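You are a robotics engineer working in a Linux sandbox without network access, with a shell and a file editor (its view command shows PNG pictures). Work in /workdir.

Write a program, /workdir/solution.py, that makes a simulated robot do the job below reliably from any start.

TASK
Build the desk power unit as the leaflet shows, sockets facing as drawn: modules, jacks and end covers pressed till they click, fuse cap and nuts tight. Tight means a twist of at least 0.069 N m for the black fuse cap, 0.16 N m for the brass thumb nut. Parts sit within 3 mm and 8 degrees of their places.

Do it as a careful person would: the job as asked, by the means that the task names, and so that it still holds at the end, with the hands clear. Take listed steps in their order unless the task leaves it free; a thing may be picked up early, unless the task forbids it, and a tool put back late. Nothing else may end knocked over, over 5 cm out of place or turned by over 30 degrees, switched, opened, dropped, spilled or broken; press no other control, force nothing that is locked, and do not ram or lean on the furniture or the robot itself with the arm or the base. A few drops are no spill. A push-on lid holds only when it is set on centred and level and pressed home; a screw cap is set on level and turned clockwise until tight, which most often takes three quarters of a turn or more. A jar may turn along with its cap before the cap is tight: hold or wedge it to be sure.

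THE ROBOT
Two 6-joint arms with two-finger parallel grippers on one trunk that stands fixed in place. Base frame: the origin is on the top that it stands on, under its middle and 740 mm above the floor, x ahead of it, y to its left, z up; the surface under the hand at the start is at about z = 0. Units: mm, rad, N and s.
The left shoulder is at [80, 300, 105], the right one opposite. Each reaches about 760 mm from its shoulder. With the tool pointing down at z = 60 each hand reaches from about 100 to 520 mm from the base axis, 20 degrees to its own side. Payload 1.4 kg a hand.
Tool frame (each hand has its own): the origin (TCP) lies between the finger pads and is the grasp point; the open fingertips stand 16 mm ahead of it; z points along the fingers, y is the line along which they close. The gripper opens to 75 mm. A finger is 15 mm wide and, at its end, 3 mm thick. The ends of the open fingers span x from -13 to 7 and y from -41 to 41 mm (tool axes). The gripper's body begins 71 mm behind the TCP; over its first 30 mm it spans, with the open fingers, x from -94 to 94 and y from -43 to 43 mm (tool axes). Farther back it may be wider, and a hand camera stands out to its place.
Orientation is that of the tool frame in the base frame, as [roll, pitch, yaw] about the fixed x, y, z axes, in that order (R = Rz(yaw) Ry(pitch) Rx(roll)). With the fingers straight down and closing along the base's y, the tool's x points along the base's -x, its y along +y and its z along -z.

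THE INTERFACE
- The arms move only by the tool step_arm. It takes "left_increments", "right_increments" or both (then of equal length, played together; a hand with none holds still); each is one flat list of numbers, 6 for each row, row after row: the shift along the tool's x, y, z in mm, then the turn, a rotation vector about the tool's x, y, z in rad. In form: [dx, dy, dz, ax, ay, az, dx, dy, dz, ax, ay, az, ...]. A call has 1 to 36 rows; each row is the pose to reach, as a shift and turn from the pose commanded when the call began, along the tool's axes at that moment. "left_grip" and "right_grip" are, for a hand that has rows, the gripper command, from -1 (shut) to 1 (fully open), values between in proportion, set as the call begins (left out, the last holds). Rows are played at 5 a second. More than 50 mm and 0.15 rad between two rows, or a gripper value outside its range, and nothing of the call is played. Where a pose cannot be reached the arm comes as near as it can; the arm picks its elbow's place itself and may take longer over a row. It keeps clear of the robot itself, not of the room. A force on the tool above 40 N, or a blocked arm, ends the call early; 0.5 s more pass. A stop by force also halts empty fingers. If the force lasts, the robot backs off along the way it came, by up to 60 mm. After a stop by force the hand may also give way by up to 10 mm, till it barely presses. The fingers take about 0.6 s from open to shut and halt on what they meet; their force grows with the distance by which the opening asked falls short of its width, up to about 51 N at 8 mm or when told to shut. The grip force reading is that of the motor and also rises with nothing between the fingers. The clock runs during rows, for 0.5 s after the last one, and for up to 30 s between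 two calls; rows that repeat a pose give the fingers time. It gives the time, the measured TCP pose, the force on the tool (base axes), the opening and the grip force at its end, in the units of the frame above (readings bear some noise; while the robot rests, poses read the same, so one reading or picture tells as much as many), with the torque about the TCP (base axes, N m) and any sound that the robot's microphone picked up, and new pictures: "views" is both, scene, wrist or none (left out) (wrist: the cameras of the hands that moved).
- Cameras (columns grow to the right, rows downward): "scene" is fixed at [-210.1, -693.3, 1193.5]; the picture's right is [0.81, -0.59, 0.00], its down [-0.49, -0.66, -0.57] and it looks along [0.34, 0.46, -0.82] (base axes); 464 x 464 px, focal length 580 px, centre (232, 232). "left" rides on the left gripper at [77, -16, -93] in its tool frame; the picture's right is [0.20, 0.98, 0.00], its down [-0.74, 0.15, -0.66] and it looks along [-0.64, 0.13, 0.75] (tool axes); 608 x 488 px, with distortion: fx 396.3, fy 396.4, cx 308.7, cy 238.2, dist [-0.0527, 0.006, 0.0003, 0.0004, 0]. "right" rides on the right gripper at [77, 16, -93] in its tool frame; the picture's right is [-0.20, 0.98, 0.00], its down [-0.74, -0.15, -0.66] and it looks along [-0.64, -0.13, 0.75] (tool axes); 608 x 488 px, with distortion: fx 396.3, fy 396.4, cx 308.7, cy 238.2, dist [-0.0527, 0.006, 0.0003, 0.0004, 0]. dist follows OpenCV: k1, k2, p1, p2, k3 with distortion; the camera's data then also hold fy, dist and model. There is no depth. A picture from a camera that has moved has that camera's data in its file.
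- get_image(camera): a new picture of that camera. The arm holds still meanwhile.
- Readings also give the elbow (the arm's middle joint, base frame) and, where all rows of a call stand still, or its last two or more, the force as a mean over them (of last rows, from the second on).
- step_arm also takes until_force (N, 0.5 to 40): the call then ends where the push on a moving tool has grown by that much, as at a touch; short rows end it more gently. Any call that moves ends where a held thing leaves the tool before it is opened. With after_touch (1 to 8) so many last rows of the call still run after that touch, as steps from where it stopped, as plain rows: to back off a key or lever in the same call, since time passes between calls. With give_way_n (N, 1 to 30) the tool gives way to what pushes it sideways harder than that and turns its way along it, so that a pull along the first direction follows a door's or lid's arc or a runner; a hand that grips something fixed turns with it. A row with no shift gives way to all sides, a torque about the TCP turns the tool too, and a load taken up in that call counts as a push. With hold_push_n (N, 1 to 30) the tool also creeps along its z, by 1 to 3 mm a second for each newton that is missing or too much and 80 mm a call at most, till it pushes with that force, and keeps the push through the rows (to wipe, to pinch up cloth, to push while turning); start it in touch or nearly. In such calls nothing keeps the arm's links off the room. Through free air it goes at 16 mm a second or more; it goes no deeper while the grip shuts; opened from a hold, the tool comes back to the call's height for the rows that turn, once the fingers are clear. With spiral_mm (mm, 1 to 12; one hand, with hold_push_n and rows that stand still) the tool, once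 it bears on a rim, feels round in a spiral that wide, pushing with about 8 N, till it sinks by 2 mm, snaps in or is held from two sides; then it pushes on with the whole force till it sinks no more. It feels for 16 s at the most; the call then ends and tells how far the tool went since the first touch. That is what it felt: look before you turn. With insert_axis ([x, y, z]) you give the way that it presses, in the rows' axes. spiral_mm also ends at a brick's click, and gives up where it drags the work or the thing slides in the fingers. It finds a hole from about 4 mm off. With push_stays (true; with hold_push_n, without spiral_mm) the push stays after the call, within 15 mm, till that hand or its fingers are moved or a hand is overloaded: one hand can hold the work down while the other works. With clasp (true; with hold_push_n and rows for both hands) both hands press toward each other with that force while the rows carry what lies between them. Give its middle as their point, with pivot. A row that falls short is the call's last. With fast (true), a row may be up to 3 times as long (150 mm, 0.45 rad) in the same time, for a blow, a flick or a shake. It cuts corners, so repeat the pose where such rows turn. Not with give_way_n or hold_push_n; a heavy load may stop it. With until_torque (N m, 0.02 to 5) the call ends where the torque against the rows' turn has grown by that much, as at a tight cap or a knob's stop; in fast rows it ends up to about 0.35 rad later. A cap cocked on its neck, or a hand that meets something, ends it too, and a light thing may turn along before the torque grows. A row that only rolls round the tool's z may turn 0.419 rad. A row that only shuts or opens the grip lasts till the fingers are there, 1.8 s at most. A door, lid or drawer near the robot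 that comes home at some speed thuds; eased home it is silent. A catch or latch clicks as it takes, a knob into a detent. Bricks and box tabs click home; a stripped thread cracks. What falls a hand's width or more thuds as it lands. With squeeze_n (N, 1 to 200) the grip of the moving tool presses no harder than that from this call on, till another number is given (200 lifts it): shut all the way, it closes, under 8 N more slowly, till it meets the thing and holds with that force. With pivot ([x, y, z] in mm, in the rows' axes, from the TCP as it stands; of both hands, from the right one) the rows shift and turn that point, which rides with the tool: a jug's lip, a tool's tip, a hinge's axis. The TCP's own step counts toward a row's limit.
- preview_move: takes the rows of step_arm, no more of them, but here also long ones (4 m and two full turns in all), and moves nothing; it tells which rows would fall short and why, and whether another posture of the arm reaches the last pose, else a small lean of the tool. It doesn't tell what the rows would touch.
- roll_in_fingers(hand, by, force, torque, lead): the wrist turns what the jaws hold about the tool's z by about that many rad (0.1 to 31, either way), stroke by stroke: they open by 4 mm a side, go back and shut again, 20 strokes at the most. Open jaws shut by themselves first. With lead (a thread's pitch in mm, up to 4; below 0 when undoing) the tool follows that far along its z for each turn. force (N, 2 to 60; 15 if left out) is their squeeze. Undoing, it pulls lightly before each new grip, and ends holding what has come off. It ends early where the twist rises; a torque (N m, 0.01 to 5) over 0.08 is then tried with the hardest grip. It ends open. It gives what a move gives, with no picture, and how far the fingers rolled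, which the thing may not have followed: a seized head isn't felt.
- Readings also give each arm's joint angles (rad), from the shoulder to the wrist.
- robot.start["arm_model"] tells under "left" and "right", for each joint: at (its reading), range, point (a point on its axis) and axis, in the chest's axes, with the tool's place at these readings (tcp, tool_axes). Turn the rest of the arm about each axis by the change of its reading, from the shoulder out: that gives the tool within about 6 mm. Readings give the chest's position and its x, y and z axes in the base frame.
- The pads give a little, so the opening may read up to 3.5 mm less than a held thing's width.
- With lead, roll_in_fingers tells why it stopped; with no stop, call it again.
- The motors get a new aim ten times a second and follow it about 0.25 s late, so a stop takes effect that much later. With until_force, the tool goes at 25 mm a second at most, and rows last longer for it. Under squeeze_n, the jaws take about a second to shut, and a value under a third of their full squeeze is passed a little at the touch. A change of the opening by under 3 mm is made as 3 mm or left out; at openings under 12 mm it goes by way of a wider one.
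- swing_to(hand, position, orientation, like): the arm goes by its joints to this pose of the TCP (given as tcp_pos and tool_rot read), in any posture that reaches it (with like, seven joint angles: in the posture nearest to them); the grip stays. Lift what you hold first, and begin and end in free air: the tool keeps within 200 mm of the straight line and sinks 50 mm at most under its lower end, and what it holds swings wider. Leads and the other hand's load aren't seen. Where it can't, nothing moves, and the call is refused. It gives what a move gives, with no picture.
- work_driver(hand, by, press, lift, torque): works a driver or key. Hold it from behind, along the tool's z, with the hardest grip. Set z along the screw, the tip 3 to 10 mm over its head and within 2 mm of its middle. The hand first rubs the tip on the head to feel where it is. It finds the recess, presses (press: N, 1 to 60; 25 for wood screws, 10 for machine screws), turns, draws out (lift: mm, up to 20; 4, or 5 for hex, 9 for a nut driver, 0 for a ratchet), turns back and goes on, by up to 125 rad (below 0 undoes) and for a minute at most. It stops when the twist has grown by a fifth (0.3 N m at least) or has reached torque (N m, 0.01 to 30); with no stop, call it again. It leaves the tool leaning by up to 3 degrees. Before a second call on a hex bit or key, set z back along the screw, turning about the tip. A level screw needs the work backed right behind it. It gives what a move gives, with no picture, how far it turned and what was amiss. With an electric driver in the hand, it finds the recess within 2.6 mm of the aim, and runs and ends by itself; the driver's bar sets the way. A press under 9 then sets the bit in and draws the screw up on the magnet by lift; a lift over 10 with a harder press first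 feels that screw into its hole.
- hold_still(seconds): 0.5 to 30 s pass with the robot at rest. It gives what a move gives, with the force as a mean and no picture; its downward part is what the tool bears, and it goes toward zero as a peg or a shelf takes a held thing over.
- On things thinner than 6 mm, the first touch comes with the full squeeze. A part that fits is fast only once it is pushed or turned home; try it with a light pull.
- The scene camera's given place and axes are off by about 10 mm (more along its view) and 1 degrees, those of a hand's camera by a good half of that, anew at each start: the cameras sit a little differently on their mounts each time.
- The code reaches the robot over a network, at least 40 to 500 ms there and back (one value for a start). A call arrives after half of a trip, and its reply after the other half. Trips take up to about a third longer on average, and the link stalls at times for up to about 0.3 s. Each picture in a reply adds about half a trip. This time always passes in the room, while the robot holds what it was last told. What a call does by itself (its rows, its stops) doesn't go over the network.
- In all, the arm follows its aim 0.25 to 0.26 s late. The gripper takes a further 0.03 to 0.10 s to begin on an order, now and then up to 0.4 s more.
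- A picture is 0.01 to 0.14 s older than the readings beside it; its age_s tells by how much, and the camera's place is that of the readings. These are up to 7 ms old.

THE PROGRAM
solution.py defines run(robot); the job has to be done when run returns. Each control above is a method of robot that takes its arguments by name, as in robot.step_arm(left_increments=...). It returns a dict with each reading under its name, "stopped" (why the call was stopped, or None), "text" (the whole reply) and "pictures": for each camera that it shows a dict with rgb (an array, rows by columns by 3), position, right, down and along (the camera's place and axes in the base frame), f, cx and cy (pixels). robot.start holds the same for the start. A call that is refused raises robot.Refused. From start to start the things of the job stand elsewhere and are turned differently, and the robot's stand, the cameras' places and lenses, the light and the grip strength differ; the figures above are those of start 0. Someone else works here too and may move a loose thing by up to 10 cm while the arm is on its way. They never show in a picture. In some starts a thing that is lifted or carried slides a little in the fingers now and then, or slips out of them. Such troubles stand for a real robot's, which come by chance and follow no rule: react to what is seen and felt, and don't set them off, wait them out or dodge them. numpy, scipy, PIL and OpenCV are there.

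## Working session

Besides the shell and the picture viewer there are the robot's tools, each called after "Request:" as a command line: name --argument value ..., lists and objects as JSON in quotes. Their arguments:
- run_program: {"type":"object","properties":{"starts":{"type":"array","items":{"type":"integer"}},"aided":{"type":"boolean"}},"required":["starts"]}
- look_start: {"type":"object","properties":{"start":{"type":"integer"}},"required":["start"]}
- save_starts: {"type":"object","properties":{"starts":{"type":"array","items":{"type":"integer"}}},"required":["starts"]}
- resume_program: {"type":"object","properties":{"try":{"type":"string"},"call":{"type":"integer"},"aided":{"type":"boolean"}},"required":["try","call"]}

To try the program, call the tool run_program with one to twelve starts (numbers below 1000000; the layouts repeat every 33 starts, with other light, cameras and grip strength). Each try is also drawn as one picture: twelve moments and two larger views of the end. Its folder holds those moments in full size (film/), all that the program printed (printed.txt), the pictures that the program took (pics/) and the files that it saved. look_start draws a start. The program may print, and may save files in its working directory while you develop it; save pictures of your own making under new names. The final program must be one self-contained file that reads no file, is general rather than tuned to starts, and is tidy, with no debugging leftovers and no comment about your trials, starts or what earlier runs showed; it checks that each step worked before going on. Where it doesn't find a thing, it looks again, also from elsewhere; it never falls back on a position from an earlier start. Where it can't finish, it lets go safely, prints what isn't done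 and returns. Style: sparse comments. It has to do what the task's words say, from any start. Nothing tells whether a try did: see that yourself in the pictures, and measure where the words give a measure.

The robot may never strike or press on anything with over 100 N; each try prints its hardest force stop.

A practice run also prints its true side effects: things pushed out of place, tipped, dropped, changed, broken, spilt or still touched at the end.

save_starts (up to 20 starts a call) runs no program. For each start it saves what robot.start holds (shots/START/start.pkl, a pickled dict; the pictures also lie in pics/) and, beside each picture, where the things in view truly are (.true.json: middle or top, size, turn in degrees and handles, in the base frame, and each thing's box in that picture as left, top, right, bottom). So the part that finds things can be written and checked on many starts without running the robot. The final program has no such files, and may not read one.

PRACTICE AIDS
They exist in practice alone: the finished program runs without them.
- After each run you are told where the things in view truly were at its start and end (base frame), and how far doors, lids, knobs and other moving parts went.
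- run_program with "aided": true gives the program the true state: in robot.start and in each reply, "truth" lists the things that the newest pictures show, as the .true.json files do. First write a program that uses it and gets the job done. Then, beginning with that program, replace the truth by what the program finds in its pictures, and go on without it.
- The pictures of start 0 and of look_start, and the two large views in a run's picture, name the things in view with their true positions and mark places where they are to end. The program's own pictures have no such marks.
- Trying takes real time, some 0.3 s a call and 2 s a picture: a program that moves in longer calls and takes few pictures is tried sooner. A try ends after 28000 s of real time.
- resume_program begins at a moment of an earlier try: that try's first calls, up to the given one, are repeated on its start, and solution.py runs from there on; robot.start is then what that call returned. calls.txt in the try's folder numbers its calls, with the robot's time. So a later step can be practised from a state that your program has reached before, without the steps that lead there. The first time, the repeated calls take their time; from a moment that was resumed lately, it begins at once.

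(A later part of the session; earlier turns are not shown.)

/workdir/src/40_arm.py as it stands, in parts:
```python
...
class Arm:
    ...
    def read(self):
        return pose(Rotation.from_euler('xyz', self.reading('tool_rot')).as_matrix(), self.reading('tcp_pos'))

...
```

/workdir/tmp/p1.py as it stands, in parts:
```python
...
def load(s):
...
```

```bash
cd /workdir && cat src/30_vision.py src/35_colour.py
```

```text
# ---------------------------------------------------------------- fitting edges

OPPONENT = np.array([[1 / 3, 1 / 3, 1 / 3], [0.7, -0.7, 0], [0.4, 0.4, -0.8]], np.float32)


class Unknown:
    """Numbers that a fit finds, each expected near zero with unit spread."""

    def __init__(self, size):
        self.value = np.zeros(size)


class Node:
    """A pose that a fit may change: its home, moved by a matrix times each of its unknowns."""

    def __init__(self, at):
        self.place(at)

    def place(self, at):
        self.home, self.pose, self.terms = at, at, []

    def free(self, play, unknown=None):
        self.terms.append((unknown or Unknown(play.shape[1]), play))
        self.update()

    def update(self):
        if self.terms:
            self.pose = self.home @ from_twist(sum(play @ unknown.value for unknown, play in self.terms))


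class Body(Node):
    def __init__(self, kind, at):
        super().__init__(at)
        self.kind, self.shape = kind, kind.shape

    @property
    def centre(self):
        return apply(self.pose, self.shape.centre)

    def loosen(self, spread, axes=None):
        """Frees the body about its centre, along the base's axes or the given ones."""
        self.place(self.pose)
        spread = np.array(spread, float)
        self.free((adjoint(inv(self.pose) @ pose(axes, self.centre)) * spread)[:, spread > 0])


class View(Node):
    """One undistorted picture and the pose of its camera."""

    def __init__(self, picture, at):
        super().__init__(at)
        self.focal = np.array([picture['f'], picture.get('fy', picture['f'])])
        self.middle = np.array([picture['cx'], picture['cy']])
        K = np.array([[self.focal[0], 0, self.middle[0]], [0, self.focal[1], self.middle[1]], [0, 0, 1]])
        self.size = np.array(picture['rgb'].shape[1::-1])
        maps = cv2.initUndistortRectifyMap(K, np.array(picture.get('dist', np.zeros(5)), float), None, K,
                                           tuple(map(int, self.size)), cv2.CV_32FC1)
        image = cv2.remap(np.uint8(picture['rgb']), *maps, cv2.INTER_CUBIC, borderMode=cv2.BORDER_REPLICATE)
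        self.rgb = cv2.GaussianBlur(image, (0, 0), 0.6)
        self.hand = []
        self.labels = self.arm = self.read = None

    @property
    def eye(self):
        return self.pose[:3, 3]

    def project(self, points):
        local = apply(inv(self.pose), points)
        return local[..., :2] / np.maximum(local[..., 2:], 1) * self.focal + self.middle

    def rays(self, pixels):
        flat = (np.asarray(pixels, float) - self.middle) / self.focal
        return unit(np.concatenate([flat, np.ones(flat.shape[:-1] + (1,))], -1)) @ self.pose[:3, :3].T

    def on_level(self, pixels, z):
        rays, eye = self.rays(pixels), self.eye
        return eye + rays * (z - eye[2]) / np.minimum(rays[..., 2:], -1e-3)

    def shows(self, pixels, border=3):
        return ((pixels > border) & (pixels < self.size - 1 - border)).all(-1)

    def sample(self, pixels):
        grid = np.float32(pixels).reshape(len(pixels), -1, 2)
        values = cv2.remap(self.rgb, grid, None, cv2.INTER_LINEAR, borderMode=cv2.BORDER_REPLICATE)
        return np.float32(values).reshape(pixels.shape[:-1] + (3,))

    def label_at(self, pixels, labels=None):
        column, row = np.moveaxis(np.clip(np.rint(pixels), 0, self.size - 1).astype(int), -1, 0)
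        return (self.labels if labels is None else labels)[row, column]

    def cover(self, things, margin):
        """The pixels behind these pairs of shape and pose."""
        mask = np.zeros(self.rgb.shape[:2], np.uint8)
        for shape, at in things:
            for solid in shape.solids:
                local = apply(inv(self.pose) @ at, solid)
                front, back = local[local[:, 2] > 5], local[local[:, 2] <= 5][:, None]
                if len(front):
                    cut = front + (back - front) * (front[:, 2:] - 5) / (front[:, 2:] - back[..., 2:])
                    local = np.vstack([front, cut.reshape(-1, 3)])
                    outline = cv2.convexHull(np.int32(local[:, :2] / local[:, 2:] * self.focal + self.middle + 0.5))
                    cv2.fillConvexPoly(mask, outline, 1)
        return cv2.dilate(mask, disc(margin)) > 0

    def cast(self, pixels, bodies):
        """What each pixel should show: distance, normal, paint and the index of the body (-1: the top)."""
        rays, eye = self.rays(pixels), self.eye
        distance = (eye[2] + 4) / np.maximum(-rays[:, 2], 1e-3)
        normal, paint, owner = np.tile(UP, (len(rays), 1)), np.zeros(len(rays), int), np.full(len(rays), -1)
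        things = [(b.shape, b.pose) for b in bodies] + [(shape, self.pose @ at) for shape, at in self.hand]
        for index, (shape, at) in enumerate(things):
            towards = apply(at, shape.centre) - eye
            close = np.flatnonzero(towards @ towards - (rays @ towards) ** 2 < shape.radius ** 2)
            if len(close):
                d, n, p = shape.cast(apply(inv(at), eye), rays[close] @ at[:3, :3])
                first = d < distance[close]
                close = close[first]
                distance[close], normal[close], paint[close] = d[first], n[first] @ at[:3, :3].T, p[first]
                owner[close] = index
        return distance, normal, paint, owner


class Trace:
    """Points on the edges of a body that a view should show, and the edges found across them."""

    def __init__(self, view, body, scene, spacing=5., most=500):
        self.view, self.body = view, body
        shape, eye = body.shape, view.eye
        front = shape.normals @ apply(inv(body.pose), eye) > shape.offsets
        one, other = front[shape.face_a], front[shape.face_b]
        edge = np.flatnonzero(np.where(shape.smooth, one != other, one | other))
        a, b = apply(body.pose, shape.a[edge]), apply(body.pose, shape.b[edge])
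        nearest = a + (b - a) * np.clip(((eye - a) * (b - a)).sum(1) / norm(b - a) ** 2, 0, 1)[:, None]
        count = np.ceil(norm(b - a) / norm(nearest - eye) * view.focal[0] / spacing - 0.3).astype(int)
        self.edge = np.repeat(edge, count)
        self.share = (np.arange(count.sum()) - np.repeat(np.cumsum(count) - count, count) + 0.5) / np.repeat(count, count)
        along = shape.b[self.edge] - shape.a[self.edge]
        self.points = shape.a[self.edge] + along * self.share[:, None]
        self.pixels = view.project(apply(body.pose, self.points))
        step = view.project(apply(body.pose, self.points + along / np.repeat(count, count)[:, None])) - self.pixels
        self.across = unit(step)[:, ::-1] * (1, -1)
        self.weight = np.minimum(norm(step) / 5, 1) / np.sqrt(1 + np.repeat(count, count) / 12)
        self.contrast = np.zeros((len(self.edge), 3))
        shown = np.flatnonzero(view.shows(self.pixels) & (self.weight > 0.08))
        self.keep(shown[::len(shown) // (2 * most) + 1])
        if len(self.edge):
            self.drop_hidden([body] + [b for b in scene if b is not body])

    def keep(self, chosen):
        for name in ('edge', 'share', 'points', 'pixels', 'across', 'weight', 'contrast'):
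            setattr(self, name, getattr(self, name)[chosen])

    def drop_hidden(self, scene):
        n = len(self.edge)
        sides = np.vstack([self.pixels + k * self.across for k in (0.5, -0.5, 0, 2.5, -2.5)])
        distance, normal, paint, owner = (v.reshape(5, n, *v.shape[1:]) for v in self.view.cast(sides, scene))
        depth = norm(apply(self.body.pose, self.points) - self.view.eye)
        own = (owner[:2] == 0).any(0) & (distance[2] > depth - 0.3)
        crease = 1 - (normal[0] * normal[1]).sum(1)
        step = np.abs(distance[0] - distance[1]) > 1.5 + depth / 150
        colours = PALETTE[paint[:2]]
        self.contrast = (colours[0] - colours[1]) @ OPPONENT.T / colours.mean((0, 2))[:, None]
        self.contrast[:, 0] -= np.clip(self.contrast[:, 0], -0.45, 0.45)
        self.contrast[norm(self.contrast) < 0.3] = 0
        plain = paint[0] == paint[1]
        self.weight = self.weight * np.where(plain, np.where((crease > 0.5) | step, 0.6, 0.25), 1)
        self.keep(own & (~plain | (crease > 0.1) | step) & (owner < len(scene)).all(0))

    def response(self, pixels, reach):
        """Strength of the edge at each whole step across, up to `reach` pixels to both sides."""
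        steps = np.arange(-reach - 1, reach + 2)[:, None, None] * self.across[:, None, None, :]
        taps = np.array([-1.6, 0, 1.6])[:, None] * (self.across[:, ::-1] * (1, -1))[:, None, None, :]
        profile = self.view.sample(pixels[:, None, None, :] + steps + taps).mean(2) @ OPPONENT.T
        slope = profile[:, 2:] - profile[:, :-2]
        signed = np.maximum((slope * unit(self.contrast)[:, None]).sum(2), 0)
        strength = np.where(self.contrast.any(1)[:, None], signed, norm(slope))
        return strength, ndimage.uniform_filter1d(profile[:, 1:-1, 0], 5, axis=1) + 40

    def search(self, reach):
        strength, level = self.response(self.pixels, reach + 1)
        before, here, after = strength[:, :-2], strength[:, 1:-1], strength[:, 2:]
        peaks = np.where((here >= before) & (here > after), here / level[:, 1:-1], 0)
        best = np.argsort(-peaks, 1)[:, :4]
        offset = np.arange(-reach, reach + 1) + (after - before) / np.maximum(4 * here - 2 * before - 2 * after, 1e-6)
        peaks = np.take_along_axis(peaks, best, 1)
        self.belief = peaks ** 2 / (peaks ** 2 + 0.05 ** 2) * (0.6 + 0.4 * np.minimum(peaks / 0.25, 1))
        self.found = (self.pixels * self.across).sum(1)[:, None] + np.take_along_axis(offset, best, 1)

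    def match(self, blur):
        """Each point's distance from its edge, and the trust in it."""
        pixels = self.view.project(apply(self.body.pose, self.points))
        miss = (pixels * self.across).sum(1)[:, None] - self.found
        odds = self.belief * np.exp(-0.5 * np.minimum((miss / blur) ** 2, 50))
        total = odds.sum(1) + 1e-12
        return (odds * miss).sum(1) / total, total / (total + 0.15)

    def equations(self, blur):
        """Normal equations for a small move of the body in the camera's frame."""
        miss, trust = self.match(blur)
        local = apply(inv(self.view.pose) @ self.body.pose, self.points)
        flat = self.across * self.view.focal / local[:, 2:]
        push = np.c_[flat, -(flat * local[:, :2]).sum(1) / local[:, 2]]
        J = np.c_[push, np.cross(local, push)]
        weighted = J.T * (trust * self.weight / blur ** 2)
        return weighted @ J, weighted @ miss

    def support(self):
        """The share of the edges that were found where they belong."""
        return float(self.match(0.9)[1] @ self.weight / (0.87 * self.weight.sum()))


def refine(traces, blurs):
    """Moves the views and bodies of the traces till the edges agree."""
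    nodes = list(dict.fromkeys(n for t in traces for n in (t.view, t.body)))
    unknowns = list(dict.fromkeys(u for n in nodes for u, _ in n.terms))
    if not unknowns:
        return
    ends = np.cumsum([len(u.value) for u in unknowns])
    slots = {u: np.arange(end - len(u.value), end) for u, end in zip(unknowns, ends)}
    for blur in blurs:
        H, g = np.eye(ends[-1]), np.concatenate([u.value for u in unknowns])
        for t in traces:
            if t.view.terms or t.body.terms:
                h, b = t.equations(blur)
                carry = adjoint(inv(t.view.pose) @ t.body.pose)
                J = np.hstack([-play for _, play in t.view.terms] + [carry @ play for _, play in t.body.terms])
                slot = np.concatenate([slots[u] for u, _ in t.view.terms + t.body.terms])
                np.add.at(H, np.ix_(slot, slot), J.T @ h @ J)
                np.add.at(g, slot, J.T @ b)
        step = -np.linalg.solve(H, g)
        for u in unknowns:
            u.value = u.value + step[slots[u]]
        for n in nodes:
            n.update()


def fit(pairs, scene, reaches=(8, 3)):
    """Fits pairs of a view and a body, seeking edges ever nearer. Returns the last traces."""
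    traces = []
    for reach in reaches:
        traces = [t for t in (Trace(view, body, scene) for view, body in pairs) if len(t.edge) > 5]
        for t in traces:
            t.search(reach)
        if traces:
            refine(traces, np.geomspace(reach / 2, max(reach / 7, 0.7), 6))
    return traces


# ---------------------------------------------------------------- colours

HIDDEN, BARE, DARK, DULL, LIGHT = range(5)
HUES = dict(red=15, orange=39, yellow=80, green=180, blue=250, purple=320)
CHROMA = np.array([[-0.5, 1, -0.5], [1, 0, -1]], np.float32)


def misfits():
    """How badly each paint goes with each label of a pixel."""
    names = ['hidden', 'top', 'dark', 'dull', 'light', *HUES]
    cost = np.array([[float(name not in (paint, 'hidden')) for name in names] for paint in PAINTS])
    for paints, row in (('finger black', (0, 0.35, 0.7)), ('hole', (0, 0.6, 0.9)), ('white', (0.8, 0.25, 0)),
                        ('grey', (0.3, 0, 0.3)), ('metal', (0.2, 0, 0)), ('slate', (0, 0, 0.5))):
        cost[[PAINTS.index(paint) for paint in paints.split()], DARK:LIGHT + 1] = row
    for paints, row in ('orange wood', (0, 0.4)), ('yellow brass', (0.4, 0)):
        cost[[PAINTS.index(paint) for paint in paints.split()], LIGHT + 2:LIGHT + 4] = row
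    return cost


MISFIT = misfits()


def chroma(rgb):
    return cv2.transform(cv2.log(cv2.GaussianBlur(np.float32(rgb), (0, 0), 0.9) + 8), CHROMA)


def spread_from(values, mask, width):
    """A smooth field through the values under the mask."""
    small = cv2.resize(np.float32(np.dstack([values * mask, mask])), None, fx=1 / 8, fy=1 / 8,
                       interpolation=cv2.INTER_AREA)
    small = cv2.GaussianBlur(small, (0, 0), width / 8) + 0.01 * small.mean((0, 1))
    return cv2.resize(small[..., 0] / (small[..., 1] + 1e-9), mask.shape[::-1])


def top_tone(views):
    """The top's own greenness and warmth in one camera."""
    samples = np.vstack([chroma(view.rgb)[:300:6, ::6].reshape(-1, 2) for view in views])
    tone = np.array([np.quantile(samples[:, 0], 0.85), np.median(samples[:, 1])])
    for _ in range(5):
        tone = np.median(samples[np.abs(samples[:, 0] - tone[0]) < 0.03], 0)
    return np.float32(tone)


def label(view, tone):
    """Sorts the pixels of a view by colour. Shadows keep the top's tone, and glare changes it only gradually."""
    green, warm = cv2.split(chroma(view.rgb) - tone)
    hidden = view.cover([(shape, view.pose @ at) for shape, at in view.hand], 4)
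    hidden[:2] = hidden[-2:] = hidden[:, :2] = hidden[:, -2:] = True
    plain = (np.abs(warm) < 0.2) & (green < 0.12) & ~hidden
    bare = plain & (green > -0.04)
    value = np.float32(view.rgb[..., 1])
    level = spread_from(value, bare, 30)
    for _ in range(2):
        bare = plain & (green > np.minimum(spread_from(green, bare, 20), 0) * (value > 0.8 * level) - 0.04)
    rgb = np.float32(view.rgb) * np.exp(np.linalg.pinv(CHROMA) @ np.float32((0.09, -0.08) - tone))
    hue, saturation, peak = cv2.split(cv2.cvtColor(rgb, cv2.COLOR_RGB2HSV))
    labels = np.where(saturation * peak > 0.25 * peak + 5, LIGHT + 1 + np.digitize(hue, list(HUES.values())) % len(HUES),
                      DARK + (value > 0.55 * level) * 1 + (value > 1.1 * level))
    labels[cv2.medianBlur(np.uint8(bare), 3) > 0] = BARE
    labels[hidden] = HIDDEN
    view.labels = np.uint8(labels)


class Blob:
    """A patch of one view that is not the bare top."""
    AROUND = spins(16)[:, :2, 0]

    def __init__(self, view, pixels, rim):
        self.view, self.middle = view, pixels.mean(0)
        self.alone = np.mean(rim == BARE)
        self.shares = np.bincount(view.label_at(pixels), minlength=MISFIT.shape[1]) / len(pixels)
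        self.extent = (pixels @ self.AROUND.T).max(0)
        self.pixels = pixels[::len(pixels) // 60 + 1]
        ray = view.rays(self.middle)
        self.steep, self.range = -ray[2], norm(view.on_level(self.middle, 12) - view.eye)
        self.size = np.sqrt(len(pixels) * (ray @ view.pose[:3, 2]) ** 3) * self.range / view.focal[0]
        self.height = np.clip(self.size / 3.2, 7, 20)

    @property
    def spot(self):
        return self.view.on_level(self.middle, self.height)

    def guesses(self, kind):
        """Poses in which a thing of this kind has about the blob's outline, each with its misfit in mm."""
        if self.shares @ MISFIT[np.unique(kind.shape.paints)].min(0) > 0.55:
            return []
        found, yaws = [], spins(48)
        for number, rest in enumerate(kind.rests):
            twins = len(kind.twins) if abs(rest[2, 2]) > 0.9 else 1
            spot = self.view.on_level(self.middle, apply(rest, kind.shape.centre)[2])
            poses = shift(*spot[:2]) @ yaws[:len(yaws) // twins] @ rest
            points = kind.shape.points @ poses[:, :3, :3].transpose(0, 2, 1) + poses[:, None, :3, 3]
            miss = self.extent - (self.view.project(points) @ self.AROUND.T).max(1)
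            slope = self.AROUND @ (self.view.project(spot + np.eye(3)[:2]) - self.view.project(spot)).T
            step = miss @ np.linalg.pinv(slope).T
            misfit = np.sqrt(((miss - step @ slope.T) ** 2).mean(1)) * self.range / self.view.focal[0]
            for k in np.flatnonzero((misfit <= np.roll(misfit, 1)) & (misfit <= np.roll(misfit, -1))):
                found.append((misfit[k], Body(kind, shift(*step[k]) @ poses[k])))
        return found


def blobs(view, labels, by_colour=False):
    masks = [labels > BARE]
    if by_colour:
        masks += [labels == DARK, (labels > BARE) & (labels <= LIGHT)] + [labels == LIGHT + 1 + k for k in range(len(HUES))]
    found = []
    for mask in masks:
        _, numbers, boxes, _ = cv2.connectedComponentsWithStats(cv2.morphologyEx(np.uint8(mask), cv2.MORPH_OPEN, disc(1)))
        for number, (x, y, w, h, area) in enumerate(boxes[1:], 1):
            if area > 60:
                x0, y0 = max(x - 4, 0), max(y - 4, 0)
                window = np.s_[y0:y + h + 4, x0:x + w + 4]
                own = np.uint8(numbers[window] == number)
                rim = labels[window][cv2.dilate(own, disc(3)) > cv2.dilate(own, disc(2))]
                blob = Blob(view, np.argwhere(own)[:, ::-1] + (x0, y0), np.r_[rim, HIDDEN])
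                if 10 < blob.size < 100 and blob.steep > 0.4 and blob.range < 750 and blob.alone > 0.25 and all(
                        np.abs(blob.extent - other.extent).max() > 2.5 for other in found):
                    found.append(blob)
    return found
```

```bash
cd /workdir && cat src/40_arm.py src/50_world.py
```

```text
# ---------------------------------------------------------------- arms

JOINT_AXES = (2, 1, 1, 1, 0, 2)
MASSES = ((1, (0, 0, 132), 1.2), (2, (0, 0, 126), 1.), (3, (0, 0, 0), .45), (4, (0, 0, 0), .45), (5, (0, 0, -76), .7))
OFFSET_SPREAD = np.array([0.6, 0.8, 0.8, 3, 2.5, 3.5]) * DEG
SAG_SPREAD = np.array([0.08, 0.15, 0.5, 0.8]) * DEG
SLACK = np.array([0.7, 0.7, 0.7, 0.004, 0.004, 0.004])
OPEN = 75.


def joint_twists(frames):
    return np.array([adjoint(inv(frames[6]) @ F)[:, 3 + a] for F, a in zip(frames, JOINT_AXES)]).T


def camera_pose(picture):
    axes = np.array([picture['right'], picture['down'], picture['along']], float).T
    return pose(Rotation.from_matrix(axes).as_matrix(), picture['position'])


def paced(poses, stride=42.):
    """Rows along a closely sampled way, easing in and out."""
    poses = np.asarray(poses)
    turns = Rotation.from_matrix(poses[:, :3, :3])
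    cost = np.maximum(norm(np.diff(poses[:, :3, 3], axis=0)) / stride, (turns[:-1].inv() * turns[1:]).magnitude() / 0.14)
    clock = np.r_[0, np.cumsum(cost + 1e-9)]
    n = int(clock[-1] + 2.3)
    speed = np.minimum(np.minimum(0.5 * np.arange(1, n + 1), 0.35 * np.arange(n, 0, -1)), 1)
    speed = np.r_[speed[:n // 2], [1] * int(speed.sum() < clock[-1]), speed[n // 2:]]
    where = np.interp(np.cumsum(speed) / speed.sum() * clock[-1], clock, np.arange(len(poses)))
    index = np.minimum(where.astype(int), len(poses) - 2)
    return [between(poses[i], poses[i + 1], w - i) for i, w in zip(index, where)]


class Rig:
    """The robot's controls and its newest reply."""

    def __init__(self, robot):
        self.robot, self.reply = robot, robot.start
        self.arms = [Arm(self, side) for side in BASES]

    def call(self, control, **arguments):
        self.reply = getattr(self.robot, control)(**arguments)
        return self.reply

    def step(self, rows, gap=None, **options):
        """Plays each arm's rows, which are poses as the motors read them."""
        for arm, poses in rows.items():
            options[arm.side + '_increments'] = np.concatenate([to_twist(inv(arm.read) @ M) for M in poses]).tolist()
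            if gap is not None:
                options[arm.side + '_grip'] = float(np.clip(2 * gap / OPEN - 1, -1, 1))
        return self.call('step_arm', **options)


class Arm:
    """One arm, and what is known of how its hand differs from the readings."""

    def __init__(self, rig, side):
        self.rig, self.side = rig, side
        self.mirror = np.array([1, 1, 1, 1, 1, 1] if side == 'left' else [-1, 1, 1, 1, -1, -1])
        self.mount = inv(self.read) @ camera_pose(rig.reply['pictures'][side])
        self.errors, self.slack = Unknown(21), np.zeros(6)
        self.held = self.hold = None
        ahead = links(side, inverse(side, pose(DOWN, BASES[side] + (340, 0, 25)))[0])
        self.base_play = np.c_[-DOWN @ joint_twists(ahead)[:3] * OFFSET_SPREAD, 2.5 * np.eye(3)]

    def reading(self, name):
        return np.array(self.rig.reply[f'{self.side}_{name}'], float)

    @property
    def read(self):
        return pose(Rotation.from_euler('xyz', self.reading('tool_rot')).as_matrix(), self.reading('tcp_pos'))

    @property
    def joints(self):
        return inverse(self.side, self.read)[0]

    @property
    def gap(self):
        return float(self.reading('finger_gap'))

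    @property
    def tool(self):
        return self.truly(self.read)

    def play(self, read):
        """How the hand moves with each error: joint offsets, the foot's shift and lean, sag, and the tool's seat."""
        frames = links(self.side, inverse(self.side, read)[0])
        J, foot = joint_twists(frames), adjoint(inv(read) @ shift(*BASES[self.side]))
        load = [sum(0.00981 * mass * np.cross(UP, apply(frames[k], at) - frames[j][:3, 3]) @ frames[j][:3, JOINT_AXES[j]]
                    for k, at, mass in MASSES if k >= j) for j in range(1, 5)]
        play = np.c_[J * OFFSET_SPREAD, np.zeros((6, 3)), foot[:, 3:5] * 0.4 * DEG, J[:, 1:5] * load * SAG_SPREAD,
                     np.diag([1.5, 1.5, 2, 0.009, 0.009, 0.009])]
        play[:, :9] += foot[:, :3] @ self.base_play
        return play

    def tools(self, q):
        """Quickly, for many joint readings: about where the tool truly is."""
        true = forward(self.side, q + self.errors.value[:6] * OFFSET_SPREAD)
        return shift(*self.base_play @ self.errors.value[:9]) @ true

    def solve(self, tools):
        """Quickly, for many true poses: the joint readings and their room to the limits."""
        q, margin = inverse(self.side, shift(*-self.base_play @ self.errors.value[:9]) @ tools)
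        q = q - self.errors.value[:6] * OFFSET_SPREAD
        return q, np.minimum(margin + 0.02, np.minimum(q - LIMITS[0], LIMITS[1] - q).min(-1))

    def truly(self, read):
        rest = self.play(read)[:, 9:] @ self.errors.value[9:] + self.slack
        return self.tools(inverse(self.side, read)[0]) @ from_twist(rest)

    def aim(self, tool):
        """The reading at which the tool truly has this pose."""
        read = forward(self.side, self.solve(tool)[0])
        for _ in range(2):
            read = read @ inv(self.truly(read)) @ tool
        return read

    def anchor(self, view, slack, learn=False):
        """Sets a view where the readings say, free to give by `slack` and, to learn, with the arm's errors."""
        carry = adjoint(inv(self.mount))
        view.place(self.truly(view.read) @ self.mount)
        if learn:
            play = carry @ self.play(view.read)
            view.place(view.pose @ inv(from_twist(play @ self.errors.value)))
            view.free(play, self.errors)
        view.free(carry * slack)

    def view(self):
        """The newest picture of this hand's camera."""
        tool = self.tool
        view = View(self.rig.reply['pictures'][self.side], tool @ self.mount)
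        view.arm, view.read = self, self.read
        things = [(FINGERS[s].shape, tool @ shift(y=s * self.gap / 2)) for s in BOTH] + [(PALM, tool)]
        things += [pair for arm in self.rig.arms for pair in zip(LINKS, links(arm.side, arm.joints))]
        things += [(HAND, arm.read) for arm in self.rig.arms if arm is not self]
        view.hand = [(shape, inv(view.pose) @ at) for shape, at in things]
        return view


# ---------------------------------------------------------------- calibration

def seat_camera(arm, shots):
    """Finds how the camera sits on the hand from pictures of the fingers; shots are pairs of picture and opening."""
    def attempt(start):
        seat.value = np.r_[start, 0, 0, 0]
        for view, _ in scenes:
            view.update()
        for reach in 36, 18, 9, 4:
            traces = [Trace(view, body, pair, spacing=9.) for view, pair in scenes for body in pair]
            for t in traces:
                t.keep(t.contrast.any(1) & (t.points[:, 2] > -38))
                t.search(reach)
            refine(traces, np.geomspace(reach / 2, max(reach / 7, 0.7), 5))
        return np.mean([t.support() for t in traces]), inv(tool) @ scenes[0][0].pose

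    seat, tool = Unknown(6), pose(DOWN, (0, 0, 300))
    scenes = [(View(picture, tool @ arm.mount), [Body(FINGERS[s], tool @ shift(y=s * gap / 2)) for s in BOTH])
              for picture, gap in shots]
    for view, _ in scenes:
        view.free(np.diag([3.3, 3.3, 7.3, 0.008, 0.008, 0.008]), seat)
    tries = []
    for start in [(0, 0, 0), *np.eye(3)[::-1] * 1.5, *np.eye(3)[::-1] * -1.5]:
        tries.append(attempt(start))
        if tries[-1][0] > 0.85:
            break
    support, arm.mount = max(tries, key=lambda pair: pair[0])
    return support


def match_blobs(views):
    """A first calibration: turns the views till like blobs fall on the same spots of the top."""
    found = [b for view in views for b in blobs(view, view.labels) if b.alone > 0.9 and b.size > 16]
    unknowns = list(dict.fromkeys(view.terms[0][0] for view in views))
    pairs = [(i, j) for (i, a), (j, b) in itertools.combinations(enumerate(found), 2)
             if a.view is not b.view and 0.7 < a.size / b.size < 1.4
             and np.abs(a.shares - b.shares)[LIGHT + 1:].sum() < 0.5 and norm(a.spot - b.spot) < 90]
    if len(pairs) < 4:
        return
    one, other = np.array(pairs).T
    size = len(unknowns[0].value)
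    for blur in np.geomspace(30, 3, 10):
        spots, J = np.array([b.spot for b in found]), np.zeros((len(found), 3, size * len(unknowns)))
        for b, spot, slope in zip(found, spots, J):
            (unknown, play), ray = b.view.terms[0], spot - b.view.eye
            first = size * unknowns.index(unknown)
            slope[:, first:first + size] = (np.eye(3) - np.outer(ray, UP) / ray[2]) @ (
                adjoint(shift(*-spot) @ b.view.pose) @ play)[:3]
        miss, J = (spots[one] - spots[other])[:, :2], (J[one] - J[other])[:, :2]
        weighted = J * (0.3 / blur ** 2 / (1 + (norm(miss) / blur / 1.5) ** 2) ** 2)[:, None, None]
        values = np.concatenate([u.value for u in unknowns])
        values -= np.linalg.solve(np.eye(len(values)) + np.tensordot(weighted, J, ([0, 1], [0, 1])),
                                  values + np.tensordot(miss, weighted))
        for u, value in zip(unknowns, values.reshape(-1, size)):
            u.value = value
        for view in views:
            view.update()
```

```bash
cd /workdir && cat src/55_find.py src/x2.py tmp/lib.py tmp/p1.py tmp/p2.py
```

```text
# ---------------------------------------------------------------- finding things

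CELL, CORNER, CELLS = 2., np.array([-260., -900.]), (560, 900)
ON_TOP = np.array([1., 1, 0, 0, 0, 0.03])


def cells(points):
    return (points[..., :2] - CORNER) / CELL


def fill(image, points, value):
    cv2.fillConvexPoly(image, cv2.convexHull(np.int32(points[:, 1::-1] * 16 + 0.5)), value, shift=4)


def overhead(view, labels, z):
    """The labels of a view laid onto the map at a height."""
    K = np.array([[view.focal[0], 0, view.middle[0]], [0, view.focal[1], view.middle[1]], [0, 0, 1]])
    H = K @ inv(view.pose)[:3] @ np.array([[0, CELL, CORNER[0]], [CELL, 0, CORNER[1]], [0, 0, z], [0, 0, 1]])
    steep = view.rays(grid(*[np.arange(4, n, 8) for n in view.size]))[..., 2].T < -0.45
    labels = labels * cv2.resize(np.uint8(steep), labels.shape[::-1])
    return cv2.warpPerspective(labels, H, CELLS[::-1], flags=cv2.INTER_NEAREST | cv2.WARP_INVERSE_MAP)


def unexplained(view, bodies, margin=2):
    return view.labels * ~(view.cover([(b.shape, b.pose) for b in bodies], margin) & (view.labels > BARE))


def find_long(kind, views, bodies):
    """Slides and turns the footprint of the housing or the frame over what the views show."""
    maps = np.array([overhead(view, unexplained(view, bodies), 8) for view in views])
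    field = np.float32(((maps > BARE).sum(0) - (maps == BARE).sum(0)) / ((maps > HIDDEN).sum(0) + 0.3))
    field = cv2.resize(field, None, fx=0.5, fy=0.5, interpolation=cv2.INTER_AREA)
    found = []
    for yaw in np.arange(-180, 0, 1.5) * DEG:
        inside = np.zeros((131, 131), np.uint8)
        for solid in kind.shape.solids:
            fill(inside, apply(turn(z=yaw), solid) / (2 * CELL) + 65, 1)
        ring = cv2.dilate(inside, disc(3)) - cv2.dilate(inside, disc(1))
        _, score, _, at = cv2.minMaxLoc(cv2.filter2D(field, -1, np.float32(inside / inside.sum() - ring / ring.sum())))
        found.append((score, shift(*CORNER + (np.array(at[::-1]) * 2 + 0.5) * CELL) @ turn(z=yaw)))
    score, at = max(found, key=lambda pair: pair[0])
    return Body(kind, at) if score > 0.7 else None


def agreement(view, body, scene):
    """By how many pixels the colours go better with the body than without it, and how many it shows."""
    outline = view.project(apply(body.pose, body.shape.points))
    low, high = np.clip(outline.min(0), 0, view.size), np.clip(outline.max(0), 0, view.size)
    step = max(np.sqrt(np.prod(high - low) / 900), 1)
    pixels = grid(np.arange(low[0], high[0], step), np.arange(low[1], high[1], step)).reshape(-1, 2)
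    _, _, paint, owner = view.cast(pixels, [body] + [b for b in scene if b is not body])
    labels = view.label_at(pixels)
    own = (owner == 0) & (labels != HIDDEN)
    return np.array([(MISFIT[0, labels] - MISFIT[paint, labels])[own].sum(), own.sum()]) * step ** 2


def near(bodies, spot, reach):
    return [b for b in bodies if norm(b.centre - spot) < b.shape.radius + reach]


def compare(guesses, views, scene, reaches=(6, 3)):
    """Fits rival guesses at one thing. Returns those that hold, the best first, each after its score."""
    rows = []
    for body in guesses:
        body.loosen(4 * ON_TOP)
        traces = fit([(view, body) for view in views], scene, reaches)
        rows.append([sum(t.support() * t.weight.sum() for t in traces), sum(t.weight.sum() for t in traces),
                     *sum(agreement(view, body, scene) for view in views)])
    found, sought, gain, area = np.array(rows).T + 1e-6
    scores = (found - 0.55 * sought) / sought.max() + gain / area.max()
    good = (found > 0.55 * sought) & (gain > 0.5 * area) & (area > 40)
    return [(scores[i], guesses[i]) for i in np.argsort(-scores) if good[i]]


def discover(views, bodies, kinds, most=3):
    """New bodies of these kinds for blobs that the known ones leave unexplained, each judged in `most` views."""
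    new, tried = [], []
    for by_colour in False, True:
        found = [b for view in views for b in blobs(view, unexplained(view, bodies + new), by_colour)]
        for blob in sorted(found, key=lambda b: b.range / (b.alone ** 3 * np.sqrt(b.steep))):
            spot, scene = blob.spot, near(bodies + new, blob.spot, 120)
            if np.mean(blob.view.cast(blob.pixels, scene)[3] >= 0) > 0.3 or sum(norm(t - spot) < 25 for t in tried) > 2:
                continue
            labels = {v: v.label_at(v.project(spot)) for v in views if v is not blob.view and norm(v.eye - spot) < 700}
            others = sorted((v for v in labels if labels[v] > BARE), key=lambda v: norm(v.eye - spot))
            if list(labels.values()).count(BARE) > len(others) + 1:
                continue
            guesses = sorted((guess for kind in kinds for guess in blob.guesses(kind)), key=lambda pair: pair[0])
            guesses = [body for misfit, body in guesses[:20] if misfit < min(1.5 * guesses[0][0] + 0.8, 6)]
            if guesses:
                rivals = compare(guesses, [blob.view] + others[:most - 1], scene)
                new += [body for _, body in rivals if not any(overlap(body, other) for other in scene)][:1]
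                tried.append(spot)
    return new


def overlap(body, other):
    inner = body.shape.centre + np.array([0, 0.4, 0.75])[:, None, None] * (body.shape.points - body.shape.centre)
    depth = apply(inv(other.pose) @ body.pose, inner.reshape(-1, 3)) @ other.shape.normals.T - other.shape.offsets
    return bool((np.maximum.reduceat(depth, other.shape.starts, 1) < 0).any())


def in_sight(view, bodies, reach):
    return [b for b in near(bodies, view.eye, reach) if view.shows(view.project(apply(b.pose, b.shape.points))).any()]


def calibrate(views, bodies, reaches):
    """Fits the arms' errors and all bodies to all views at once."""
    for view in views:
        view.arm.anchor(view, SLACK, learn=True)
    for body in bodies:
        body.loosen(8 * ON_TOP)
    traces = fit([(view, body) for view in views for body in in_sight(view, bodies, 560)], bodies, reaches)
    for node in views + bodies:
        node.place(node.pose)
    return traces


SURVEY=np.array([[-0.61, -0.04, 1.68, 1.38, 0.97, -1.94], [-0.25, -0.0, 1.65, 1.38, 0.99, -1.87], [-0.22, -0.33, 2.08, 1.43, 0.65, -1.82], [-0.38, -0.26, 2.11, 1.45, 1.13, -1.63], [-0.6, -0.46, 2.1, 1.42, -0.59, 1.3], [-0.56, -0.41, 1.69, 1.39, -0.31, 1.72], [-0.36, -0.21, 1.88, 1.46, -0.58, 1.8], [-0.29, -0.04, 1.35, 1.19, -0.27, 1.82], [0.31, -0.47, 1.9, 1.4, -0.82, 1.75], [0.29, -0.43, 1.78, 1.45, -0.03, 1.4]])
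def run(robot):
    import pickle,os,socket
    rig=Rig(robot);L=[robot.start]
    print(os.cpu_count(),socket.gethostname(),os.path.exists('/workdir/NOTES.md'))
    for g in(0,38):
        L.append(rig.step({a:[a.read]*4 for a in rig.arms},gap=g,views='wrist'))
    for qs in zip(SURVEY,SURVEY[::-1]):
        rows={a:paced(forward(a.side,np.linspace(a.joints,q*a.mirror,60))) for a,q in zip(rig.arms,qs)}
        n=max(map(len,rows.values()))+1
        L.append(rig.step({a:r+r[-1:]*(n-len(r)) for a,r in rows.items()},gap=OPEN,views='wrist'))
        e=max(np.abs(a.joints-q*a.mirror).max() for a,q in zip(rig.arms,qs))
        if e>.03 or rig.reply['stopped']:print(len(L),round(e,3),rig.reply['stopped'])
    pickle.dump(L,open('log.pkl','wb'))
import pickle,glob,json,time,sys,os
for f in sorted(glob.glob('/workdir/src/[0-9]*.py')): exec(compile(open(f).read(),f,'exec'))
np.set_printoptions(precision=2,suppress=True,linewidth=200)
def pose_of(r,h): return pose(Rotation.from_euler('xyz',r[h+'_tool_rot']).as_matrix(),r[h+'_tcp_pos'])
def cam_of(p): return pose(Rotation.from_matrix(np.array([p['right'],p['down'],p['along']]).T).as_matrix(),p['position'])
def draw(view,traces,k=1,text=''):
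    im=(255*np.clip(view.rgb[...,::-1]/230,0,1)**.75).astype(np.uint8)
    im=cv2.resize(im,None,fx=k,fy=k,interpolation=cv2.INTER_CUBIC)
    for t in traces:
        px=view.project(apply(t.body.pose,t.points));tr=t.match(.9)[1] if hasattr(t,'found') else np.ones(len(px))
        for p,w in zip(px,tr): cv2.circle(im,tuple(int(v) for v in ((p+.5)*k-.5)*16),14,(0,255,0) if w>.5 else (0,0,255),-1,cv2.LINE_AA,4)
    im=im[::-1,::-1].copy();cv2.putText(im,text,(4,16),0,.5,(0,255,255),1)
    return im
def sheet(ims,c,f='/workdir/tmp/m.png',k=1):
    ims=list(ims)
    while len(ims)%c: ims.append(ims[0]*0)
    g=np.vstack([np.hstack(ims[i:i+c]) for i in range(0,len(ims),c)])
    cv2.imwrite(f,cv2.resize(g,None,fx=k,fy=k,interpolation=cv2.INTER_AREA))
exec(open('tmp/lib.py').read())
cv2.setNumThreads(1)
LC=np.uint8([(0,0,0),(110,140,110),(50,50,50),(140,140,140),(255,255,255),(0,0,255),(0,128,255),(0,255,255),(0,255,0),(255,0,0),(255,0,200)])
class Fake:
    def __init__(s,L): s.start=L[0]
def load(s):
    L=pickle.load(open(f'runs/008_start{s}/log.pkl','rb'));rig=Rig(Fake(L));V=[];t=time.time()
    for a in rig.arms:
        m0=a.mount
        sup=seat_camera(a,[(L[i]['pictures'][a.side],L[i][a.side+'_finger_gap']) for i in(0,1,2,5,9)])
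        vs=[]
        for r in L[3:]:
            rig.reply=r;vs.append(a.view());vs[-1].arm=a
        a.tone=top_tone(vs)
        for v in vs:label(v,a.tone)
        V+=vs
        if __name__=='__main__':print(s,a.side,round(sup,2),to_twist(inv(m0)@a.mount)*[1,1,1,57,57,57],a.tone,round(time.time()-t,1))
    return rig,V
if __name__=='__main__':
  ims=[]
  for s in(0,1,6,7,8,9,11,13,16,20,24,28):
    t=time.time();rig,V=load(s)
    print('   ',*[a.errors.value[:6]*OFFSET_SPREAD/DEG for a in rig.arms],round(time.time()-t,1))
    for v in(V[s%10],V[10+(s+3)%10]):ims+=[v.rgb[:360,:,::-1],LC[v.labels[:360]]]
  sheet(ims,8,k=.4)
__name__='x'
exec(open('tmp/p1.py').read())
TR=pickle.load(open('tmp/truth.pkl','rb'))
NM={'cartridge fuse':BLOCK,'fascia frame':FRAME,'black switch module':SWITCH,'yellow fuse module':HOLDER,'white socket module':WHITE,'red socket module':RED,'grey charger module':CHARGER,'black data module':DATA,'blue number module':NUMBER,'black fuse cap':CAP,'brass thumb nut':NUT,'black end cover':COVER,**{c+' data jack':k for c,k in zip(PORTS,JACKS)}}
def check(s,B):
    E=[];out=[]
    for t in TR[s]:
        c=[b for b in B if b.kind is NM[t['name']] and norm((b.centre-t['centre'])[:2])<25]
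        if not c: out.append(f"MISS {t['name']} {t['centre']}");continue
        b=c[0];E.append((b.centre-t['centre'])[:2]);tilt=np.arccos(b.pose[2,2])/DEG
        if abs(tilt-t['tilt'])>10 or abs(b.pose[2,1])>.5: out.append(f"rest {t['name']} {tilt:.0f}")
        else:
            y=np.arctan2(-b.pose[1,2],-b.pose[0,2]) if tilt>40 else np.arctan2(b.pose[1,0],b.pose[0,0]);p=360 if tilt>40 else 360/len(b.kind.twins)
            d=(y/DEG-t['yaw']+p/2)%p-p/2
            if abs(d)>8 and b.kind is not BLOCK:out.append(f"yaw {t['name']} {d:.0f}")
    for k in LOOSE[:-1]+[HOUSING]:
        c=[b for b in B if b.kind is k]
        if len(c)!=k.count: out.append(f'count {k.name} {[b.centre.round().tolist() for b in c]}')
    return f'err {np.mean(E,0)} sd {np.std(E,0)} {out}'
def over(v,B,T,k=1):
    im=draw(v,[t for t in T if t.view is v],k)
    for b in B:
        p=(v.size-v.project(b.centre))*k;cv2.putText(im,b.kind.name.split()[0],(int(p[0])+12,int(p[1])),0,.45,(0,255,255),1)
    return im
ims=[]
for s in map(int,sys.argv[1:]):
    t=time.time();rig,V=load(s)
    for v in V:v.arm.anchor(v,SLACK,True)
    match_blobs(V)
    for v in V:v.place(v.pose)
    B=[]
    for k in(HOUSING,FRAME):
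        b=find_long(k,V,B)
        if b:B.append(b)
    t1=time.time();B+=discover(V,B,LOOSE[:-1],1);t2=time.time()
    T=calibrate(V,B,(12,6,3));t3=time.time()
    print(s,'first',check(s,B))
    B=B[:2];B+=discover(V,B,LOOSE[:-1],3);t4=time.time()
    T=calibrate(V,B,(6,3))
    print(s,check(s,B),np.diff([t,t1,t2,t3,t4,time.time()]).round(1),np.quantile([t.support() for t in T],[.05,.25,.5]))
    print('    ',*[a.errors.value[:6]*OFFSET_SPREAD/DEG for a in rig.arms],B[0].pose[:2,3],B[0].pose[0,0]/DEG)
    ims+=[over(v,B,T) for v in(V[8],V[11])]
sheet(ims,4,k=.7)
```

View /workdir/start0/pics/000_scene.png

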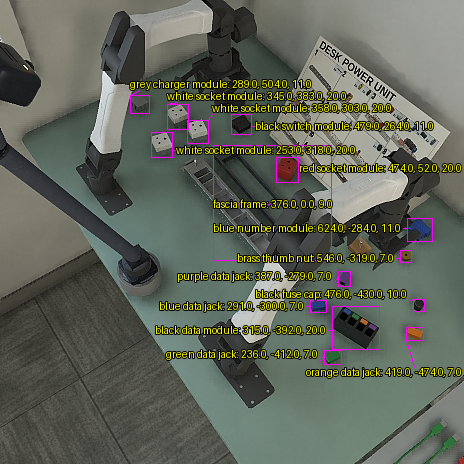

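```bash
cd /workdir && ls runs/008_start0 runs/008_start0/* | head -50; ls tmp/s0 pics; python -c "
import pickle
T=pickle.load(open('tmp/truth.pkl','rb'))
for t in T[0]: print(t)
print()
import json
print(open('shots/0/pics/000_scene.true.json').read()[:1500] if 0 else '')
"; ls shots/0 shots/0/pics; cat tmp/tr.py tmp/mos.py tmp/crop.py
```

```text
runs/008_start0/calls.txt
runs/008_start0/film.png
runs/008_start0/log.pkl
runs/008_start0/printed.txt
runs/008_start0/solution.py

runs/008_start0:
calls.txt
film
film.png
log.pkl
pics
printed.txt
solution.py

runs/008_start0/film:
00_0s.png
01_9s.png
02_9s.png
03_16s.png
04_16s.png
05_22s.png
06_22s.png
07_31s.png
08_31s.png
09_38s.png
10_38s.png
11_38s.png

runs/008_start0/pics:
000_left.json
000_left.png
000_right.json
000_right.png
000_scene.json
000_scene.png
001_left.json
001_left.png
001_right.json
001_right.png
002_left.json
002_left.png
002_right.json
002_right.png
003_left.json
003_left.png
003_right.json
003_right.png
005_left.json
005_left.png
pics:

tmp/s0:
1.png
10.png
11.png
12.png
13.png
14.png
15.png
16.png
17.png
18.png
19.png
2.png
20.png
21.png
22.png
23.png
24.png
25.png
26.png
27.png
28.png
29.png
3.png
30.png
31.png
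32.png
34.png
35.png
36.png
37.png
38.png
39.png
4.png
40.png
41.png
43.png
44.png
45.png
46.png
47.png
48.png
49.png
5.png
50.png
51.png
52.png
53.png
54.png
55.png
56.png
57.png
58.png
59.png
6.png
60.png
61.png
62.png
63.png
64.png
65.png
66.png
67.png
68.png
69.png
7.png
70.png
71.png
72.png
73.png
74.png
8.png
9.png
{'name': 'cartridge fuse', 'centre': [472.0, -238.0, 21.0], 'size': [6.0, 6.0, 32.0], 'yaw': -91.0, 'tilt': 0, 'foot_top_z': [5.0, 37.0]}
{'name': 'fascia frame', 'centre': [376.0, 0.0, 9.0], 'size': [426.0, 58.0, 17.0], 'yaw': -91.0, 'tilt': 0, 'foot_top_z': [0.0, 17.0], 'box': [-10, -20, 157, 76]}
{'name': 'black switch module', 'centre': [479.0, 264.0, 11.0], 'size': [22.0, 45.0, 43.0], 'yaw': -90.0, 'tilt': 85, 'foot_top_z': [-2.0, 23.0], 'box': [201, 147, 271, 226]}
{'name': 'white socket module', 'centre': [253.0, 318.0, 20.0], 'size': [44.0, 45.0, 40.0], 'yaw': -103.0, 'tilt': 0, 'foot_top_z': [0.0, 40.0]}
{'name': 'white socket module', 'centre': [358.0, 303.0, 20.0], 'size': [44.0, 45.0, 40.0], 'yaw': -104.0, 'tilt': 0, 'foot_top_z': [0.0, 40.0], 'box': [271, -22, 411, 84]}
{'name': 'white socket module', 'centre': [345.0, 383.0, 20.0], 'size': [44.0, 45.0, 40.0], 'yaw': -95.0, 'tilt': 0, 'foot_top_z': [0.0, 40.0], 'box': [438, -21, 601, 90]}
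{'name': 'red socket module', 'centre': [474.0, 52.0, 20.0], 'size': [44.0, 45.0, 40.0], 'yaw': -62.0, 'tilt': 0, 'foot_top_z': [0.0, 40.0]}
{'name': 'grey charger module', 'centre': [289.0, 504.0, 11.0], 'size': [22.0, 45.0, 40.0], 'yaw': 1.0, 'tilt': 85, 'foot_top_z': [-2.0, 23.0]}
{'name': 'black data module', 'centre': [315.0, -392.0, 20.0], 'size': [89.0, 45.0, 40.0], 'yaw': -72.0, 'tilt': 0, 'foot_top_z': [0.0, 40.0]}
{'name': 'blue number module', 'centre': [624.0, -284.0, 11.0], 'size': [22.0, 45.0, 40.0], 'yaw': 178.0, 'tilt': 85, 'foot_top_z': [-2.0, 23.0]}
{'name': 'blue data jack', 'centre': [291.0, -300.0, 7.0], 'size': [15.0, 17.0, 31.0], 'yaw': -26.0, 'tilt': 90, 'foot_top_z': [0.0, 15.0]}
{'name': 'green data jack', 'centre': [236.0, -412.0, 7.0], 'size': [15.0, 17.0, 31.0], 'yaw': 172.0, 'tilt': 90, 'foot_top_z': [0.0, 15.0]}
{'name': 'orange data jack', 'centre': [419.0, -474.0, 7.0], 'size': [15.0, 17.0, 31.0], 'yaw': 120.0, 'tilt': 90, 'foot_top_z': [0.0, 15.0]}
{'name': 'purple data jack', 'centre': [387.0, -279.0, 7.0], 'size': [15.0, 17.0, 31.0], 'yaw': 28.0, 'tilt': 90, 'foot_top_z': [0.0, 15.0]}
{'name': 'black fuse cap', 'centre': [476.0, -430.0, 10.0], 'size': [21.0, 21.0, 20.0], 'yaw': -59.0, 'tilt': 0, 'foot_top_z': [0.0, 20.0]}
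{'name': 'brass thumb nut', 'centre': [546.0, -319.0, 7.0], 'size': [25.0, 25.0, 14.0], 'yaw': -98.0, 'tilt': 0, 'foot_top_z': [0.0, 14.0]}


shots/0:
pics
start.pkl

shots/0/pics:
000_left.json
000_left.png
000_left.true.json
000_right.json
000_right.png
000_right.true.json
000_scene.json
000_scene.png
000_scene.true.json
import glob,json,pickle,numpy as np
TR={}
for s in range(33):
    o={}
    for f in glob.glob(f'shots/{s}/pics/*.true.json'):
        j=json.load(open(f))
        for t in (j if isinstance(j,list) else j.get('things',j.get('truth'))): o[(t['name'],*t['centre'])]=t
    TR[s]=list(o.values())
pickle.dump(TR,open('tmp/truth.pkl','wb'))
print([len(v) for v in TR.values()])
print([(s,t['name'][:11],t['centre'][0],t['centre'][1]) for s,v in TR.items() for t in v if t['centre'][0]<110])
import cv2
im=np.full((800,1500,3),255,np.uint8)
for s,v in TR.items():
    for t in v:
        cv2.circle(im,(int(750-t['centre'][1]),int(700-t['centre'][0])),4,(0,0,255) if t['tilt'] else (0,0,0) if 'frame' not in t['name'] else (255,0,0),-1)
for y in(300,-300):
    for r in(50,150,460):cv2.circle(im,(750-y,640),r,(0,160,0),1)
cv2.circle(im,(750,687),45,(0,160,0),1)
cv2.imwrite('tmp/m.png',cv2.resize(im,None,fx=.7,fy=.7,interpolation=cv2.INTER_AREA))
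import sys,cv2,numpy as np,glob
# usage: mos.py out cols scale rot files...
out,cols,sc,rot=sys.argv[1],int(sys.argv[2]),float(sys.argv[3]),int(sys.argv[4])
ims=[]
for f in sys.argv[5:]:
    crop=None
    if ':' in f: f,c=f.split(':'); crop=list(map(int,c.split(',')))
    im=cv2.imread(f)
    if crop: im=im[crop[1]:crop[3],crop[0]:crop[2]]
    if rot: im=im[::-1,::-1]
    im=cv2.resize(im,None,fx=sc,fy=sc,interpolation=cv2.INTER_CUBIC if sc>1 else cv2.INTER_AREA)
    cv2.putText(im,f.split('/')[-1][:-4],(3,14),0,0.5,(0,255,255),1)
    ims.append(im)
H=max(i.shape[0] for i in ims);W=max(i.shape[1] for i in ims)
ims=[np.pad(i,((0,H-i.shape[0]),(0,W-i.shape[1]),(0,0))) for i in ims]
while len(ims)%cols: ims.append(ims[0]*0)
cv2.imwrite(out,np.vstack([np.hstack(ims[i:i+cols]) for i in range(0,len(ims),cols)]))
import sys,cv2,numpy as np
ims=[]
for f in sys.argv[2:]:
    im=cv2.imread(f'tmp/{f}.png')[70:270,205:405][::-1,::-1]
    im=(255*(im/255.)**.65).astype(np.uint8)
    im=cv2.resize(im,None,fx=1.55,fy=1.55,interpolation=cv2.INTER_CUBIC)
    cv2.putText(im,f,(3,14),0,0.5,(0,255,255),1);ims.append(im)
c=int(sys.argv[1])
while len(ims)%c: ims.append(im*0)
cv2.imwrite('tmp/m.png',np.vstack([np.hstack(ims[i:i+c]) for i in range(0,len(ims),c)]))
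```

```bash
cd /workdir && python tmp/mos.py tmp/m.png 4 0.6 1 tmp/s0/{1,3,5,7,9,11,13,15,17,19,21,23}.png
```

```text
(no output)
```

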